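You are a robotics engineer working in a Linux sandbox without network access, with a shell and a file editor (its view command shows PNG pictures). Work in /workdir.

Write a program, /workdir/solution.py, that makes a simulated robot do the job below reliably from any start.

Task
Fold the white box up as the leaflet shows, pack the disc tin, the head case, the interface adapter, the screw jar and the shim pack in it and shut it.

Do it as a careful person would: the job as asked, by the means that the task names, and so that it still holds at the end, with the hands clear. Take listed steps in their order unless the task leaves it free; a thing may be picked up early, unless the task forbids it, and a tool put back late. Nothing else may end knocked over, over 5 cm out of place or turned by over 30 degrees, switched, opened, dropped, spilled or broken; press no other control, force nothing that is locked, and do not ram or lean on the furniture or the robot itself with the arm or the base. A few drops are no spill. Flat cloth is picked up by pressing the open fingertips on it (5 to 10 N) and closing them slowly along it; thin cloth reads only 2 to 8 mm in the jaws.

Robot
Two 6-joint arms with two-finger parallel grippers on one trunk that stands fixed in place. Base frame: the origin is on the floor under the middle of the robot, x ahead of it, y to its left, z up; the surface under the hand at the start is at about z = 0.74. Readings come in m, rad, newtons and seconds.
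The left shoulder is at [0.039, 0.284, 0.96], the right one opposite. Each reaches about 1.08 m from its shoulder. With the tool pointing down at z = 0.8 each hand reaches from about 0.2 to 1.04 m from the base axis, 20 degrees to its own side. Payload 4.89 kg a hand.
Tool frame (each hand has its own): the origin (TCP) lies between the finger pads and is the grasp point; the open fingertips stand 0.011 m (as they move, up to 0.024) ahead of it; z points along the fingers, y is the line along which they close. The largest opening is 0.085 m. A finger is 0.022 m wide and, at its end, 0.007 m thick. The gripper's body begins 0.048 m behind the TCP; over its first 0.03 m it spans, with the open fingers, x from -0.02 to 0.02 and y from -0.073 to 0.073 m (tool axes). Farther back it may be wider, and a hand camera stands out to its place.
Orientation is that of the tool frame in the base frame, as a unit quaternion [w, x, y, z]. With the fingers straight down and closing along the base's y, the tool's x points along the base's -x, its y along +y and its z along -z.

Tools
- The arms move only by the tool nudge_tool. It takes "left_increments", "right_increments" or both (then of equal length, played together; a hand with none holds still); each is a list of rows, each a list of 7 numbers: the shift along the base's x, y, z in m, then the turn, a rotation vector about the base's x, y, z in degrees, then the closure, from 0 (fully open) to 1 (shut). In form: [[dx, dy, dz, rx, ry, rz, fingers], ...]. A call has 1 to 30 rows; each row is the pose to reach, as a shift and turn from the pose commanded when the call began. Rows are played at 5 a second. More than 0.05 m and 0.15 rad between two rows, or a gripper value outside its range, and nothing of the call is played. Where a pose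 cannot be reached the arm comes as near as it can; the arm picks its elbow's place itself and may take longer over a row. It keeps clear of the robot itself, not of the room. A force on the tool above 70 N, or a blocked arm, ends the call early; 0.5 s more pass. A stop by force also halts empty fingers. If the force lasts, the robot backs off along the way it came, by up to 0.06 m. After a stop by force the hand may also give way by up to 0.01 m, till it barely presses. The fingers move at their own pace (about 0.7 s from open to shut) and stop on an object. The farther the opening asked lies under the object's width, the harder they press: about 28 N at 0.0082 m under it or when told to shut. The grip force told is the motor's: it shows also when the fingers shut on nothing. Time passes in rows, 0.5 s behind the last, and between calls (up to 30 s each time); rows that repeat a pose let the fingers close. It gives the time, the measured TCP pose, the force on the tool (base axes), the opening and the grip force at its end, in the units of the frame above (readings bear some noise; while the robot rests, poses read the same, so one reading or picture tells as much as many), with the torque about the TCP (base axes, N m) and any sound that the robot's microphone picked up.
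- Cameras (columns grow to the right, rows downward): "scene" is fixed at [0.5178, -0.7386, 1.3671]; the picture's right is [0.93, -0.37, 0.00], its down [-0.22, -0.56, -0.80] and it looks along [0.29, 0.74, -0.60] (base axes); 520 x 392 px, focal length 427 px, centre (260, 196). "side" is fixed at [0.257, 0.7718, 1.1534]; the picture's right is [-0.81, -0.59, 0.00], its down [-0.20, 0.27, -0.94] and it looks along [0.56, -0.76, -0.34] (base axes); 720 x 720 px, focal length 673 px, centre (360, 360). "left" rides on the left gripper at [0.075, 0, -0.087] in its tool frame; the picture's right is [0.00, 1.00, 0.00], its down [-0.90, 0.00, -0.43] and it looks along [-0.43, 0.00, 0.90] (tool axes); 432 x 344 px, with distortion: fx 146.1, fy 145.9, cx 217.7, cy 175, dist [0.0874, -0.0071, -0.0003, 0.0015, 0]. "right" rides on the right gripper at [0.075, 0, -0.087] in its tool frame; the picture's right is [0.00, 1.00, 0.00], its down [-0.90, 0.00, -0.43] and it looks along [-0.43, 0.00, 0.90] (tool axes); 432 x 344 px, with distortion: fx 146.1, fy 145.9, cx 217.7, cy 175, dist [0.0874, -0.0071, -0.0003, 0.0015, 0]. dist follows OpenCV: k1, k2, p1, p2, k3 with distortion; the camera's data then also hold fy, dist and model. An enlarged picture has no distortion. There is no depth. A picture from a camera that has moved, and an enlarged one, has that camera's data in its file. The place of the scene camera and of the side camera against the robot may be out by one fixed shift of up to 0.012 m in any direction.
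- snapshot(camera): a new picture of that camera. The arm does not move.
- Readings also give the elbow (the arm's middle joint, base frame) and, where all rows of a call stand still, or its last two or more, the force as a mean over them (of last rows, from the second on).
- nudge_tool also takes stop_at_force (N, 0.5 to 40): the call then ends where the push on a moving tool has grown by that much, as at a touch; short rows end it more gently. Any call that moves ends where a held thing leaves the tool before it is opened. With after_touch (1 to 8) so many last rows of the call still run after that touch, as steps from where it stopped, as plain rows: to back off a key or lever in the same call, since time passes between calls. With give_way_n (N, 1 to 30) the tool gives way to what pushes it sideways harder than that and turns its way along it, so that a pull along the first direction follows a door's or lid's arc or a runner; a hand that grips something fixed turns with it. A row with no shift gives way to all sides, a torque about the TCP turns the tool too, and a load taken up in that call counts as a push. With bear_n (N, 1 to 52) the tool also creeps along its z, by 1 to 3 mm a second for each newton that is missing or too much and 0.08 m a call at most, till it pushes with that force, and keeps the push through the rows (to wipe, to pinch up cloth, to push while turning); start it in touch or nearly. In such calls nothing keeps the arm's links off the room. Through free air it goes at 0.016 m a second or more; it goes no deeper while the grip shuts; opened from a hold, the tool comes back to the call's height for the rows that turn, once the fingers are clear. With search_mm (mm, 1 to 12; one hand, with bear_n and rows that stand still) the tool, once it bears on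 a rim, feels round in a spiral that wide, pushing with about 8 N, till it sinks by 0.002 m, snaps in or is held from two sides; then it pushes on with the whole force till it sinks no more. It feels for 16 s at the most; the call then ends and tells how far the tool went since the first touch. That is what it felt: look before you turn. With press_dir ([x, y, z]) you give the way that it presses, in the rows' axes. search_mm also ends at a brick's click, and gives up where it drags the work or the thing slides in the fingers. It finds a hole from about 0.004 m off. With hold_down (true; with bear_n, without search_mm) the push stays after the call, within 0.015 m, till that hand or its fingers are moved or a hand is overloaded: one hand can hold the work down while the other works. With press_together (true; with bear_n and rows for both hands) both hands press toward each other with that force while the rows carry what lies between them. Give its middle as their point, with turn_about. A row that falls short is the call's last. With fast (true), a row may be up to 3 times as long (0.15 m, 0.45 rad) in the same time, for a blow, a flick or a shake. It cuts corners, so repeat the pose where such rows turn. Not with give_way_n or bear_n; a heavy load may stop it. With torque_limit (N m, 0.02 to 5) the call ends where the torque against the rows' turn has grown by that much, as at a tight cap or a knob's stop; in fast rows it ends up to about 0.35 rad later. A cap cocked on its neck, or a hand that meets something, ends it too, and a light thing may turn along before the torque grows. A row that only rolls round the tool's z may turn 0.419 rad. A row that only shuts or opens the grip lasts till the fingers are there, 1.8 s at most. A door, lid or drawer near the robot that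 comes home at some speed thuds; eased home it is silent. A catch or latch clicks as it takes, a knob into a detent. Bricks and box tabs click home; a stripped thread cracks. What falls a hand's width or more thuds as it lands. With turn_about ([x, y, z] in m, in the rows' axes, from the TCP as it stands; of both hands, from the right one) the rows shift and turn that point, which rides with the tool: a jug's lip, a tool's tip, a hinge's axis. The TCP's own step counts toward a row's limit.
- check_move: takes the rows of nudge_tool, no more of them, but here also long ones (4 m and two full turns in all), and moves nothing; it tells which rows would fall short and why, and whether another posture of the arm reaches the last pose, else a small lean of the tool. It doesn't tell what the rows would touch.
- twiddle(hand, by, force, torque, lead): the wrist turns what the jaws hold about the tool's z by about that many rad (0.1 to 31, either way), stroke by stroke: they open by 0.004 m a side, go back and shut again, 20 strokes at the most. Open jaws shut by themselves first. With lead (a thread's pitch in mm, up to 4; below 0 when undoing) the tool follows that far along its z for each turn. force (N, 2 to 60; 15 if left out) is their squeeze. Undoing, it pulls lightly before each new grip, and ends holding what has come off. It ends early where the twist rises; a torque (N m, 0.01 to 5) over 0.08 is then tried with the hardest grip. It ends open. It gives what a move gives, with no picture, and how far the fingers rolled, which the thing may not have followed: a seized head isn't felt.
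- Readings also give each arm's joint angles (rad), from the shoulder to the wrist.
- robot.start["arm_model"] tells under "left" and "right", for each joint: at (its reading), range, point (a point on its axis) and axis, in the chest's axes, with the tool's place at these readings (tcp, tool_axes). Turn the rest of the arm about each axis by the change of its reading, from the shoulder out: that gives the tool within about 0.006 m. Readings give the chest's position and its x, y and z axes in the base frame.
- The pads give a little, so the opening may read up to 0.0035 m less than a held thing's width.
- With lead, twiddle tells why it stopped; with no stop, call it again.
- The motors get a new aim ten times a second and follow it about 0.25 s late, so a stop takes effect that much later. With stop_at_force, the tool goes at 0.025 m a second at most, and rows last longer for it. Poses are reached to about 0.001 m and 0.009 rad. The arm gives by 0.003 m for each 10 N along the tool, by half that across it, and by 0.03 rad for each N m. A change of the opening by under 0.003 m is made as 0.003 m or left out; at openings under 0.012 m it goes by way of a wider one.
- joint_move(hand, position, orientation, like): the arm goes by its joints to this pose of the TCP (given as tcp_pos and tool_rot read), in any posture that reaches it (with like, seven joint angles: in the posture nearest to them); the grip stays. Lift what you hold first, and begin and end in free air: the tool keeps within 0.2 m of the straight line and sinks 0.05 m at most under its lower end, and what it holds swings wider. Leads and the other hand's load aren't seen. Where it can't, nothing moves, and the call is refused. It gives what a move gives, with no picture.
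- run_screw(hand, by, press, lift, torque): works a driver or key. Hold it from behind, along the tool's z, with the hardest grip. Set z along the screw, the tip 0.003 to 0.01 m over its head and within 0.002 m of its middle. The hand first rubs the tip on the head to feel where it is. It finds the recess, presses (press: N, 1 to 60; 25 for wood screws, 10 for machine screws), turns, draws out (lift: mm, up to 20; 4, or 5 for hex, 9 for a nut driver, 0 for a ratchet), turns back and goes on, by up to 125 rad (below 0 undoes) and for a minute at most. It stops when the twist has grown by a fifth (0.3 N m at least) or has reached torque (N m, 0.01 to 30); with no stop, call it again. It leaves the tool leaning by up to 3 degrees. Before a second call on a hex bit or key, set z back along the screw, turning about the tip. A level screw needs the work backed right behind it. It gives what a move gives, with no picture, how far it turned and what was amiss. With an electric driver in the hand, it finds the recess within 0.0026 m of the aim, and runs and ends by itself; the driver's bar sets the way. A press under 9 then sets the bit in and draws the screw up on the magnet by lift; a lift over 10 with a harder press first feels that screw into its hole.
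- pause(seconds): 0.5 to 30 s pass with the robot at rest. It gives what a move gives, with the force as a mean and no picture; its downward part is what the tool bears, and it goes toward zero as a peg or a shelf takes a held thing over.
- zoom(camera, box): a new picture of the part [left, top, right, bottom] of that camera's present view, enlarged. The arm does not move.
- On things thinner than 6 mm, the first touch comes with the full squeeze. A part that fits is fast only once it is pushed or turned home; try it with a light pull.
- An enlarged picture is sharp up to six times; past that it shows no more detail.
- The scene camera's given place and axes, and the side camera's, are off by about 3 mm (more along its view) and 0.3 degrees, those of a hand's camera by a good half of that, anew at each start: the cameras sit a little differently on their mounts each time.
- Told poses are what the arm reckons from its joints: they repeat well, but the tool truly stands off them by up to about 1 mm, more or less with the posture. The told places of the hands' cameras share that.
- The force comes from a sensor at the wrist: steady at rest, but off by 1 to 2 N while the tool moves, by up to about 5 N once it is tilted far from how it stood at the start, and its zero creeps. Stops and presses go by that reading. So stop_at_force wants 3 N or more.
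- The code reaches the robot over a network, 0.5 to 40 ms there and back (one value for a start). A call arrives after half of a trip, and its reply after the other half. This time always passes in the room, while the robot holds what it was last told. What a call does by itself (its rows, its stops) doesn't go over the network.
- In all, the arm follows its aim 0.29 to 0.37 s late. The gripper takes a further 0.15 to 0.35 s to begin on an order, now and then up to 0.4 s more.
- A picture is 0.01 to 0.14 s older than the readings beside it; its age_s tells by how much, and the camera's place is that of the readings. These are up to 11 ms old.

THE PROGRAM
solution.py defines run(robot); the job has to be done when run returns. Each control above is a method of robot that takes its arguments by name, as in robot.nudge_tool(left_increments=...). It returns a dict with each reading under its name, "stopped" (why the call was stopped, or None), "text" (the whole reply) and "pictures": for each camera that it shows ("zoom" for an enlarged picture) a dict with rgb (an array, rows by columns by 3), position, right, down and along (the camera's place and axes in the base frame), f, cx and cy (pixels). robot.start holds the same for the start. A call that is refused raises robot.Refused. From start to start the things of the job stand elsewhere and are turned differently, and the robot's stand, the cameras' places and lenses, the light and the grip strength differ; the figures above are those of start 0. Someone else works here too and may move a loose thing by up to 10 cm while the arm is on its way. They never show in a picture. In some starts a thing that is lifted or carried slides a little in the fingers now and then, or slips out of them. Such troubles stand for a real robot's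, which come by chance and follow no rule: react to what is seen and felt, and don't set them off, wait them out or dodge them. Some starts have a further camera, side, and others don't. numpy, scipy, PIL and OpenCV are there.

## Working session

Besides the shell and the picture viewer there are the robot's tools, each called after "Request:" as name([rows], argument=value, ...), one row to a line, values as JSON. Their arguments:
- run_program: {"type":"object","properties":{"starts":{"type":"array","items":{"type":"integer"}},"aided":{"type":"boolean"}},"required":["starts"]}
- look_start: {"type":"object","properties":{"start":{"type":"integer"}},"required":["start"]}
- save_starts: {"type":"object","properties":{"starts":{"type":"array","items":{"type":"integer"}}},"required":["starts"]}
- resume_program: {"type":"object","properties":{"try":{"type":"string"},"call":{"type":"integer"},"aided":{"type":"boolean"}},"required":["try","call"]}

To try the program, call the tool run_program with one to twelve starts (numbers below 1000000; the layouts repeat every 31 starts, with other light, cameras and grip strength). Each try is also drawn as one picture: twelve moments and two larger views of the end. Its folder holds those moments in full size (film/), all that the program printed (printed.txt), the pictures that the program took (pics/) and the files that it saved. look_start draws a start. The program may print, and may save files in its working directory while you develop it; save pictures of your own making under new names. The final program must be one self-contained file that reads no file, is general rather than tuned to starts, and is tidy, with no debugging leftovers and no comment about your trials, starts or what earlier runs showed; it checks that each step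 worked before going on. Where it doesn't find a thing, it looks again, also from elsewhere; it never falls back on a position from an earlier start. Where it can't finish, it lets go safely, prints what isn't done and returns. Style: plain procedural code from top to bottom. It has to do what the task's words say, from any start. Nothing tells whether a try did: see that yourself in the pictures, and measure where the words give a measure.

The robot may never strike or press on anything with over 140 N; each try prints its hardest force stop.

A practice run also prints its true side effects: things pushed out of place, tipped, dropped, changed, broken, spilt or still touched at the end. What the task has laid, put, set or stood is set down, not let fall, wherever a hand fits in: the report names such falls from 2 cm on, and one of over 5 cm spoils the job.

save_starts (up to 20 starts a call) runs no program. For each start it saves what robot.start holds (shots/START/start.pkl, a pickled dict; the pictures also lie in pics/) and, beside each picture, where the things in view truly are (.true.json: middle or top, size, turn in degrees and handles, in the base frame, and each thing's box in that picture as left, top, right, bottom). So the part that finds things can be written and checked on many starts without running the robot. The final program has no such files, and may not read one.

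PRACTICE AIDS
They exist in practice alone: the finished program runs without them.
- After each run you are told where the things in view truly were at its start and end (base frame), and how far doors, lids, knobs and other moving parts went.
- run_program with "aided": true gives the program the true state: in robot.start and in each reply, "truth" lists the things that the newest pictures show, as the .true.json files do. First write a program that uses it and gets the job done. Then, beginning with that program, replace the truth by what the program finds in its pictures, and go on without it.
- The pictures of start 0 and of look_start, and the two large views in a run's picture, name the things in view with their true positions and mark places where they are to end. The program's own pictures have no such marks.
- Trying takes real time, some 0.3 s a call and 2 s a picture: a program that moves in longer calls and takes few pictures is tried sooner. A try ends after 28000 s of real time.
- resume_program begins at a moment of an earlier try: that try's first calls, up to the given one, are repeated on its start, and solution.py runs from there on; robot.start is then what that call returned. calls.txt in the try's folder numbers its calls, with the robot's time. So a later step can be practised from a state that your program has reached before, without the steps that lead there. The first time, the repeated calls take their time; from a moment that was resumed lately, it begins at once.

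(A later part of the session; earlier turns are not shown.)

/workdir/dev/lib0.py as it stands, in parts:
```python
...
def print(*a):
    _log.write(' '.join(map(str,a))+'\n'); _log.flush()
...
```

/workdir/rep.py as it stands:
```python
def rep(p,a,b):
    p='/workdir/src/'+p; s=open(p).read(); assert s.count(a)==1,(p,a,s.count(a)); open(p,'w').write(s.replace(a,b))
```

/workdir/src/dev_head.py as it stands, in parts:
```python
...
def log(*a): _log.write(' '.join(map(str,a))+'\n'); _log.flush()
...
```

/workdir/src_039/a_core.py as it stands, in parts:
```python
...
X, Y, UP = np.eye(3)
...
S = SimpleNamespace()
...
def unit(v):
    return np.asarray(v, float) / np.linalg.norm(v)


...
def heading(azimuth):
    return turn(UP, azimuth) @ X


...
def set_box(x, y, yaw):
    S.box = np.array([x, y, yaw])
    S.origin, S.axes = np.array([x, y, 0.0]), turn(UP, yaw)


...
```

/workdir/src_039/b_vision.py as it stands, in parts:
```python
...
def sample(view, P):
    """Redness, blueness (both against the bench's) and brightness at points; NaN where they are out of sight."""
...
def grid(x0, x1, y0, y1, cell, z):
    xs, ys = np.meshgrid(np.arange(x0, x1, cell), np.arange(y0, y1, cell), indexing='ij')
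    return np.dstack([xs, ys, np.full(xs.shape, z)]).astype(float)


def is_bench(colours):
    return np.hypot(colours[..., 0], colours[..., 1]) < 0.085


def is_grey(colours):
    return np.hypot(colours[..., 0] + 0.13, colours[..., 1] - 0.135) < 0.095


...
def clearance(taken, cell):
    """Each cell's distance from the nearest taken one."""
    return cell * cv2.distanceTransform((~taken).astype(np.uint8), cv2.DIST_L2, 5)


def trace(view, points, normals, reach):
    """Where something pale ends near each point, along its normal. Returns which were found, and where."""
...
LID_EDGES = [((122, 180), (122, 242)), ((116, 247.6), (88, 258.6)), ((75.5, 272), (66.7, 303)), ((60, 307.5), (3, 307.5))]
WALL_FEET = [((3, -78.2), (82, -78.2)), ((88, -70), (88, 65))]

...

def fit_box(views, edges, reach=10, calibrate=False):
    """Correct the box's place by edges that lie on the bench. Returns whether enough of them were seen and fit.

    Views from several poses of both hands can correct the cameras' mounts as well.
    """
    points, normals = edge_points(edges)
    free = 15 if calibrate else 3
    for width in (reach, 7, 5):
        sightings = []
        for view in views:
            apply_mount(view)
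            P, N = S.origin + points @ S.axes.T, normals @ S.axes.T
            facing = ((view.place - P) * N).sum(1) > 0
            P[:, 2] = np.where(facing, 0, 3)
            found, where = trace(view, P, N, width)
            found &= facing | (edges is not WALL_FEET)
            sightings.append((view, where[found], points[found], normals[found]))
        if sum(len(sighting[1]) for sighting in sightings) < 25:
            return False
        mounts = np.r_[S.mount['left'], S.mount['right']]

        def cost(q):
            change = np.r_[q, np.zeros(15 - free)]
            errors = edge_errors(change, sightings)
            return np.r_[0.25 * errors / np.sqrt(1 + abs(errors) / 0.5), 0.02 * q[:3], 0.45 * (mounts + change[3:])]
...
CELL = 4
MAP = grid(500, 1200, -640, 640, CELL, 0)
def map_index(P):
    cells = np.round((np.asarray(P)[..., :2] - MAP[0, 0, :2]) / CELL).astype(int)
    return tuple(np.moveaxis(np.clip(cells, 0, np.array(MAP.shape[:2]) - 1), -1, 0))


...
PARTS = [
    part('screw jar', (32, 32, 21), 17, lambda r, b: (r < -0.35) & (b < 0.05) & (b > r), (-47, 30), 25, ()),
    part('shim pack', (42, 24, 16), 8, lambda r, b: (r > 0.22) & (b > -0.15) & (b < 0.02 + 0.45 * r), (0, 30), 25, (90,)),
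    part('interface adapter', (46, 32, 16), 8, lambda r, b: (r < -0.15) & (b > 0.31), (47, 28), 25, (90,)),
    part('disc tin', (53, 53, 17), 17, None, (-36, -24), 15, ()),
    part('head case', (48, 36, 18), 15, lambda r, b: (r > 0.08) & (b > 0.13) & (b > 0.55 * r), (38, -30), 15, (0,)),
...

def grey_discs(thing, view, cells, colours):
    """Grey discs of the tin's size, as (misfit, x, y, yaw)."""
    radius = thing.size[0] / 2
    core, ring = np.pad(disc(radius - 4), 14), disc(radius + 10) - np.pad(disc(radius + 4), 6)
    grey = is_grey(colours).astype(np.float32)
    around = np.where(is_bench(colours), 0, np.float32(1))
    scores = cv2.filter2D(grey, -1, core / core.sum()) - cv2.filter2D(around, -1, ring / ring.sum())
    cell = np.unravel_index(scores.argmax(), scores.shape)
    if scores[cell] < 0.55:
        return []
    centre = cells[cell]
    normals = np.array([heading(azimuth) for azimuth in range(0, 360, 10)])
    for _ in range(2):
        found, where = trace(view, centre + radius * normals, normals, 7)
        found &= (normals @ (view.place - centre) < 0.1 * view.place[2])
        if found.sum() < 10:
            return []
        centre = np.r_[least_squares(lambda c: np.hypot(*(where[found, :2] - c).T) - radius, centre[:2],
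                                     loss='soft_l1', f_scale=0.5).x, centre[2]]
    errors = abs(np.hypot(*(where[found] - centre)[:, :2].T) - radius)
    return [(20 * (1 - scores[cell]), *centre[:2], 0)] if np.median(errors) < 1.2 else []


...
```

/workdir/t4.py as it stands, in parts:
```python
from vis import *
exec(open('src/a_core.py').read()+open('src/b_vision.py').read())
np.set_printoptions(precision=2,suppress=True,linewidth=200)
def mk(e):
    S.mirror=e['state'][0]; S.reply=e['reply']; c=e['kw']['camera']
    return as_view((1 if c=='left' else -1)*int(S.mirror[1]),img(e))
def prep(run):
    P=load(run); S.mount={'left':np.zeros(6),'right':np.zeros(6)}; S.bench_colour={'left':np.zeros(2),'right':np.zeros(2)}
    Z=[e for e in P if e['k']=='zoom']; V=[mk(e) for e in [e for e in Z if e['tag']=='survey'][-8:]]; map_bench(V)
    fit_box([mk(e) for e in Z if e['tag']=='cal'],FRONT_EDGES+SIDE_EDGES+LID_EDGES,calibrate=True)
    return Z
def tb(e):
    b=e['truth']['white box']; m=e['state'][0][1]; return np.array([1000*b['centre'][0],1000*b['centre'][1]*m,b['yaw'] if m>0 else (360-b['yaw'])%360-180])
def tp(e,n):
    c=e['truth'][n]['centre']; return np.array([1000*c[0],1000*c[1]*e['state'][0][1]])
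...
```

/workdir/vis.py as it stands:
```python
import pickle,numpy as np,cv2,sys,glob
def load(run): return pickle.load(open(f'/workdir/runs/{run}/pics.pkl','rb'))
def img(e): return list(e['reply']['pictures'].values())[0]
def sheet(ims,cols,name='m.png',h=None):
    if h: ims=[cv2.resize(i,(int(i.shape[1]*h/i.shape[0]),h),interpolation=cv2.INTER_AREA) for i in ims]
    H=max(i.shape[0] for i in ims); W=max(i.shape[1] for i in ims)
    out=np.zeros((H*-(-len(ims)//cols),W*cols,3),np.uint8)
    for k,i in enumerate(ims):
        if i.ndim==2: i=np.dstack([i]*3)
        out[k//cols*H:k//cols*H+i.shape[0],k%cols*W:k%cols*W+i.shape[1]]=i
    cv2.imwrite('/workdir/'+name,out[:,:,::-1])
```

View /workdir/m.png

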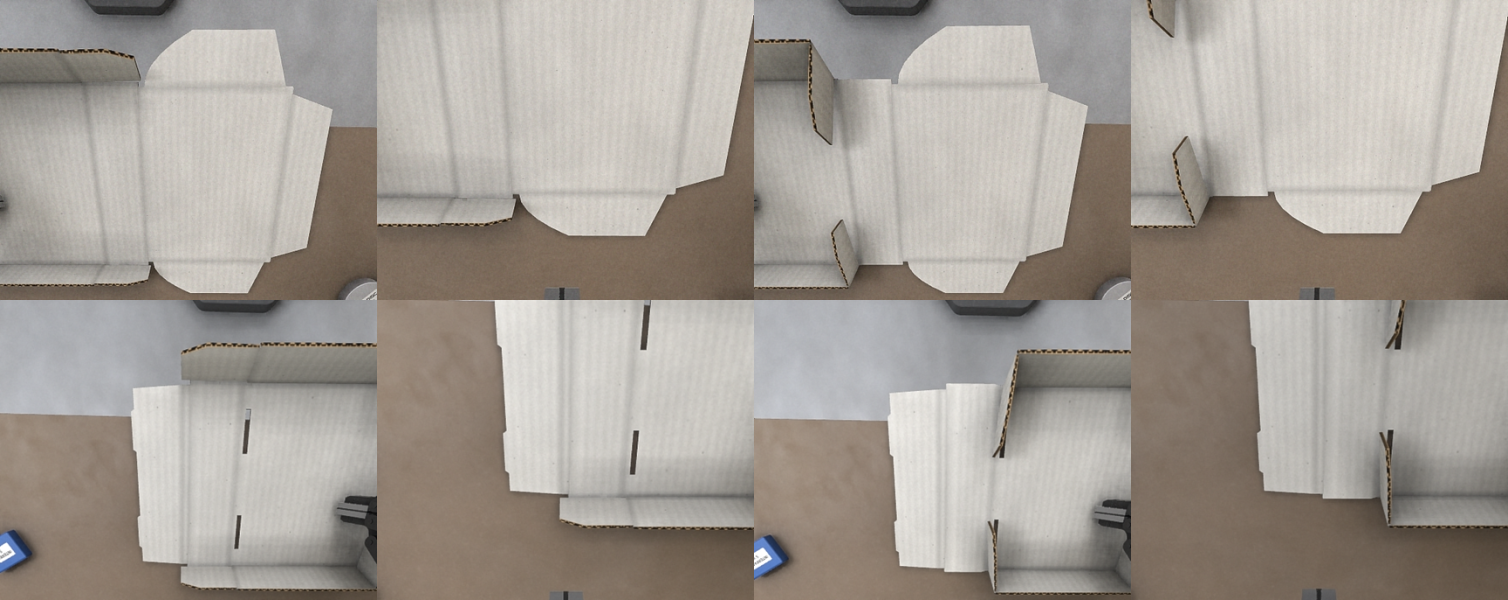

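```bash
cd /workdir; python3 - <<'EOF'
from rep import rep
def between(p,a,b,new):
    p='/workdir/src/'+p; s=open(p).read(); i=s.index(a); j=s.index(b,i) if b else len(s); open(p,'w').write(s[:i]+new+s[j:])
# ---- vision
rep('b_vision.py',"WALL_FEET = [((3, -78.2), (82, -78.2)), ((88, -70), (88, 65))]","""OPEN_RIM = [((3, -78.2), (82, -78.2)), ((85, -62), (85, 30))]
SHUT_RIM = [((3, -78.2), (82, -78.2)), ((83, -62), (83, 66)), ((82, 78), (3, 78))]""")
rep('b_vision.py','def fit_box(views, edges, reach=10, calibrate=False):\n    """Correct the box\'s place by edges that lie on the bench.','def fit_box(views, edges, reach=10, height=3, calibrate=False):\n    """Correct the box\'s place by level edges at a height.')
rep('b_vision.py',"""            facing = ((view.place - P) * N).sum(1) > 0
            P[:, 2] = np.where(facing, 0, 3)
            found, where = trace(view, P, N, width)
            found &= facing | (edges is not WALL_FEET)
""","""            P[:, 2] = height - 3 * (((view.place - P) * N).sum(1) > 0)
            found, where = trace(view, P, N, width)
""")
between('b_vision.py','def grey_discs',None,'''def ring(inner, outer):
    """A filter that takes the mean between two radii."""
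    radii = np.hypot(*np.mgrid[-40:41, -40:41])
    cells = (radii >= inner) & (radii <= outer)
    return cells / cells.sum()


def grey_discs(thing, view, cells, colours):
    """Grey discs of the tin's size, as (misfit, x, y, yaw). On the white card only its shadow sets it off."""
    radius = thing.size[0] / 2
    scores = cv2.filter2D(is_grey(colours).astype(np.float32), -1, ring(0, radius - 4))
    if cells[0, 0, 2] > thing.level:
        light = np.log(np.nan_to_num(colours[..., 2], nan=0.1) + 0.02)
        scores *= 0.3 + cv2.filter2D(light, -1, ring(radius - 4, radius - 1) - ring(radius + 1, radius + 4))
    else:
        scores -= cv2.filter2D(np.where(is_bench(colours), 0, np.float32(1)), -1, ring(radius + 4.5, radius + 10))
    cell = np.unravel_index(scores.argmax(), scores.shape)
    if scores[cell] < 0.55:
        return []
    centre = cells[cell]
    normals = np.array([heading(azimuth) for azimuth in range(0, 360, 10)])
    for _ in range(2):
        found, where = trace(view, centre + radius * normals, normals, 7)
        found &= (normals @ (view.place - centre) < 0.1 * view.place[2])
        if found.sum() < 10:
            return []
        centre = np.r_[least_squares(lambda c: np.hypot(*(where[found, :2] - c).T) - radius, centre[:2],
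                                     loss='soft_l1', f_scale=0.5).x, centre[2]]
    errors = abs(np.hypot(*(where[found] - centre)[:, :2].T) - radius)
    return [(20 * (1 - scores[cell]), *centre[:2], 0)] if np.median(errors) < 1.2 else []


def blobs_of(thing, view, cells):
    return (coloured_blobs if thing.colour else grey_discs)(thing, view, cells, sample(view, cells))


def find_on_bench(thing, views):
    """The part's x, y and yaw in the view that shows it best, or None."""
    found = []
    for view in views:
        corners = (np.array([[0, 0], [1, 0], [0, 1], [1, 1]]) * view.size - view.centre) / view.focal
        rays = np.c_[corners, np.ones(4)] @ view.axes
        ends = view.place[:2] + rays[:, :2] * view.place[2] / np.maximum(-rays[:, 2:], 0.3)
        low, high = np.maximum(ends.min(0), MAP[0, 0, :2]), np.minimum(ends.max(0), MAP[-1, -1, :2])
        if min(high - low) > 40:
            found += blobs_of(thing, view, grid(low[0], high[0], low[1], high[1], 1, thing.level))
    bench = clearance(S.bench, CELL)
    found = [blob for blob in found if bench[map_index(blob[1:3])] < 45]
    return np.array(min(found)[1:]) if found else None


def find_in_box(thing, views):
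    cells = S.origin + grid(-88, 89, -72, 77, 1, 3 + thing.level) @ S.axes.T
    found = [blob for view in views for blob in blobs_of(thing, view, cells)]
    return np.array(min(found)[1:]) if found else None


def shows_brown(views, start, end, reach):
    """Whether a cut edge of the card, or the bench, shows within reach of most of a line in the box frame."""
    line = np.linspace(start, end, 15)
    across = np.arange(-reach, reach + 0.1, 0.5)[:, None] * unit(np.cross(line[-1] - line[0], UP))
    colours = np.array([sample(view, S.origin + (line[:, None] + across) @ S.axes.T) for view in views])
    log('   brown?',start,np.percentile(np.nan_to_num(colours[..., 0] - colours[..., 1], nan=-1).max((0,2)),[20,40,80]).round(2).tolist())  #D
    return (colours[..., 0] - colours[..., 1] > -0.09).any((0, 2)).mean() > 0.6
''')
EOF
cat > t6.py <<'EOF'
from t4 import *
import t4
t4.log=print
for run in ('039_start4','039_start9','039_start12','039_start20','039_start27'):
    Z=prep(run); E=[e for e in Z if e['tag']=='shut']; V=[mk(e) for e in E[:2]]; set_box(*tb(E[0]))
    print(run,[(t.name[:5],None if (w:=find_in_box(t,V)) is None else (w[:2]-tp(E[0],t.name)).round(1)) for t in PARTS])
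    W=[e for e in Z if e['tag']=='walls'][:2]; set_box(*tb(W[0])); print('  empty',[find_in_box(t,[mk(e) for e in W]) for t in PARTS])
    V=[mk(e) for e in E[2:4]]; set_box(*(tb(E[2])+[4,-3,1])); ok=fit_box(V,SHUT_RIM,10,50); r,seen=S.fit; n=np.concatenate([s[3] for s in seen])
    print('  shut',ok,S.box-tb(E[2]),len(r),[np.median(r[m]).round(1) for m in(n[:,1]<-.5,n[:,1]>.5,abs(n[:,0])>.5)],(abs(r)<1.5).mean())
    for sx in(-1,1): shows_brown(V,(86.5*sx,-62,49.5),(86.5*sx,-30,49.5),1)
    E=[e for e in Z if e['tag']=='survey'][:8]; V=[mk(e) for e in E]
    print('  bench tin',find_on_bench(PARTS[3],V),tp(E[-1],'disc tin'))
EOF
python3 t6.py
```

```text
039_start4 [('screw', array([1.1, 0.8])), ('shim ', array([-1. ,  0.5])), ('inter', array([-1. , -1.3])), ('disc ', array([ 2.1, -2.5])), ('head ', array([-0.5,  2.4]))]
  empty [None, None, None, None, None]
  shut True [-0.6  -0.74 -0.29] 177 [np.float64(-0.6), np.float64(-0.5), np.float64(-0.7)] 0.96045197740113
   brown? (-86.5, -62, 49.5) [0.18, 0.19, 0.26]
   brown? (86.5, -62, 49.5) [0.05, 0.07, 0.1]
  bench tin [753.69 422.     0.  ] [755. 422.]
039_start9 [('screw', array([-1.6,  1.7])), ('shim ', array([-1.1,  2.5])), ('inter', array([-3.4,  0.3])), ('disc ', array([ 0.3, -0.6])), ('head ', array([-0.6,  4.1]))]
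  empty [None, None, None, None, None]
  shut True [-0.53 -0.51  0.07] 177 [np.float64(-0.6), np.float64(-0.6), np.float64(-0.5)] 0.9943502824858758
   brown? (-86.5, -62, 49.5) [0.17, 0.2, 0.23]
   brown? (86.5, -62, 49.5) [0.1, 0.11, 0.14]
  bench tin [737.35 206.01   0.  ] [738. 206.]
039_start12 [('screw', array([-0.7,  1.1])), ('shim ', array([-2.,  1.])), ('inter', array([-2.1, -0.8])), ('disc ', array([ 0.2, -0.9])), ('head ', array([-0.9,  3.9]))]
  empty [None, None, None, None, None]
  shut True [-0.77 -0.53 -0.38] 177 [np.float64(-0.7), np.float64(-0.7), np.float64(-0.5)] 0.9717514124293786
   brown? (-86.5, -62, 49.5) [0.15, 0.18, 0.25]
   brown? (86.5, -62, 49.5) [0.07, 0.08, 0.11]
  bench tin [697.42 185.8    0.  ] [697. 185.]
039_start20 [('screw', array([0.4, 1.3])), ('shim ', array([1.3, 1.9])), ('inter', array([-1.9,  0.6])), ('disc ', array([ 0.4, -0.4])), ('head ', array([-0.7,  2.6]))]
  empty [None, None, None, None, None]
  shut True [ 0.06 -1.65 -0.  ] 178 [np.float64(-0.4), np.float64(-0.4), np.float64(-0.6)] 0.9775280898876404
   brown? (-86.5, -62, 49.5) [0.16, 0.19, 0.22]
   brown? (86.5, -62, 49.5) [0.09, 0.1, 0.13]
  bench tin [889.82 357.58   0.  ] [890. 359.]
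039_start27 [('screw', array([ 0.6, -0.2])), ('shim ', array([-0.9,  1. ])), ('inter', array([-0.9,  3.7])), ('disc ', array([ 0.8, -2. ])), ('head ', array([-0.4,  2.4]))]
  empty [None, None, None, None, None]
  shut True [-1.78 -0.26  0.02] 175 [np.float64(-0.6), np.float64(-0.6), np.float64(-0.8)] 0.92
   brown? (-86.5, -62, 49.5) [0.16, 0.18, 0.22]
   brown? (86.5, -62, 49.5) [0.08, 0.11, 0.14]
  bench tin [850.02 421.22   0.  ] [850. 417.]
```

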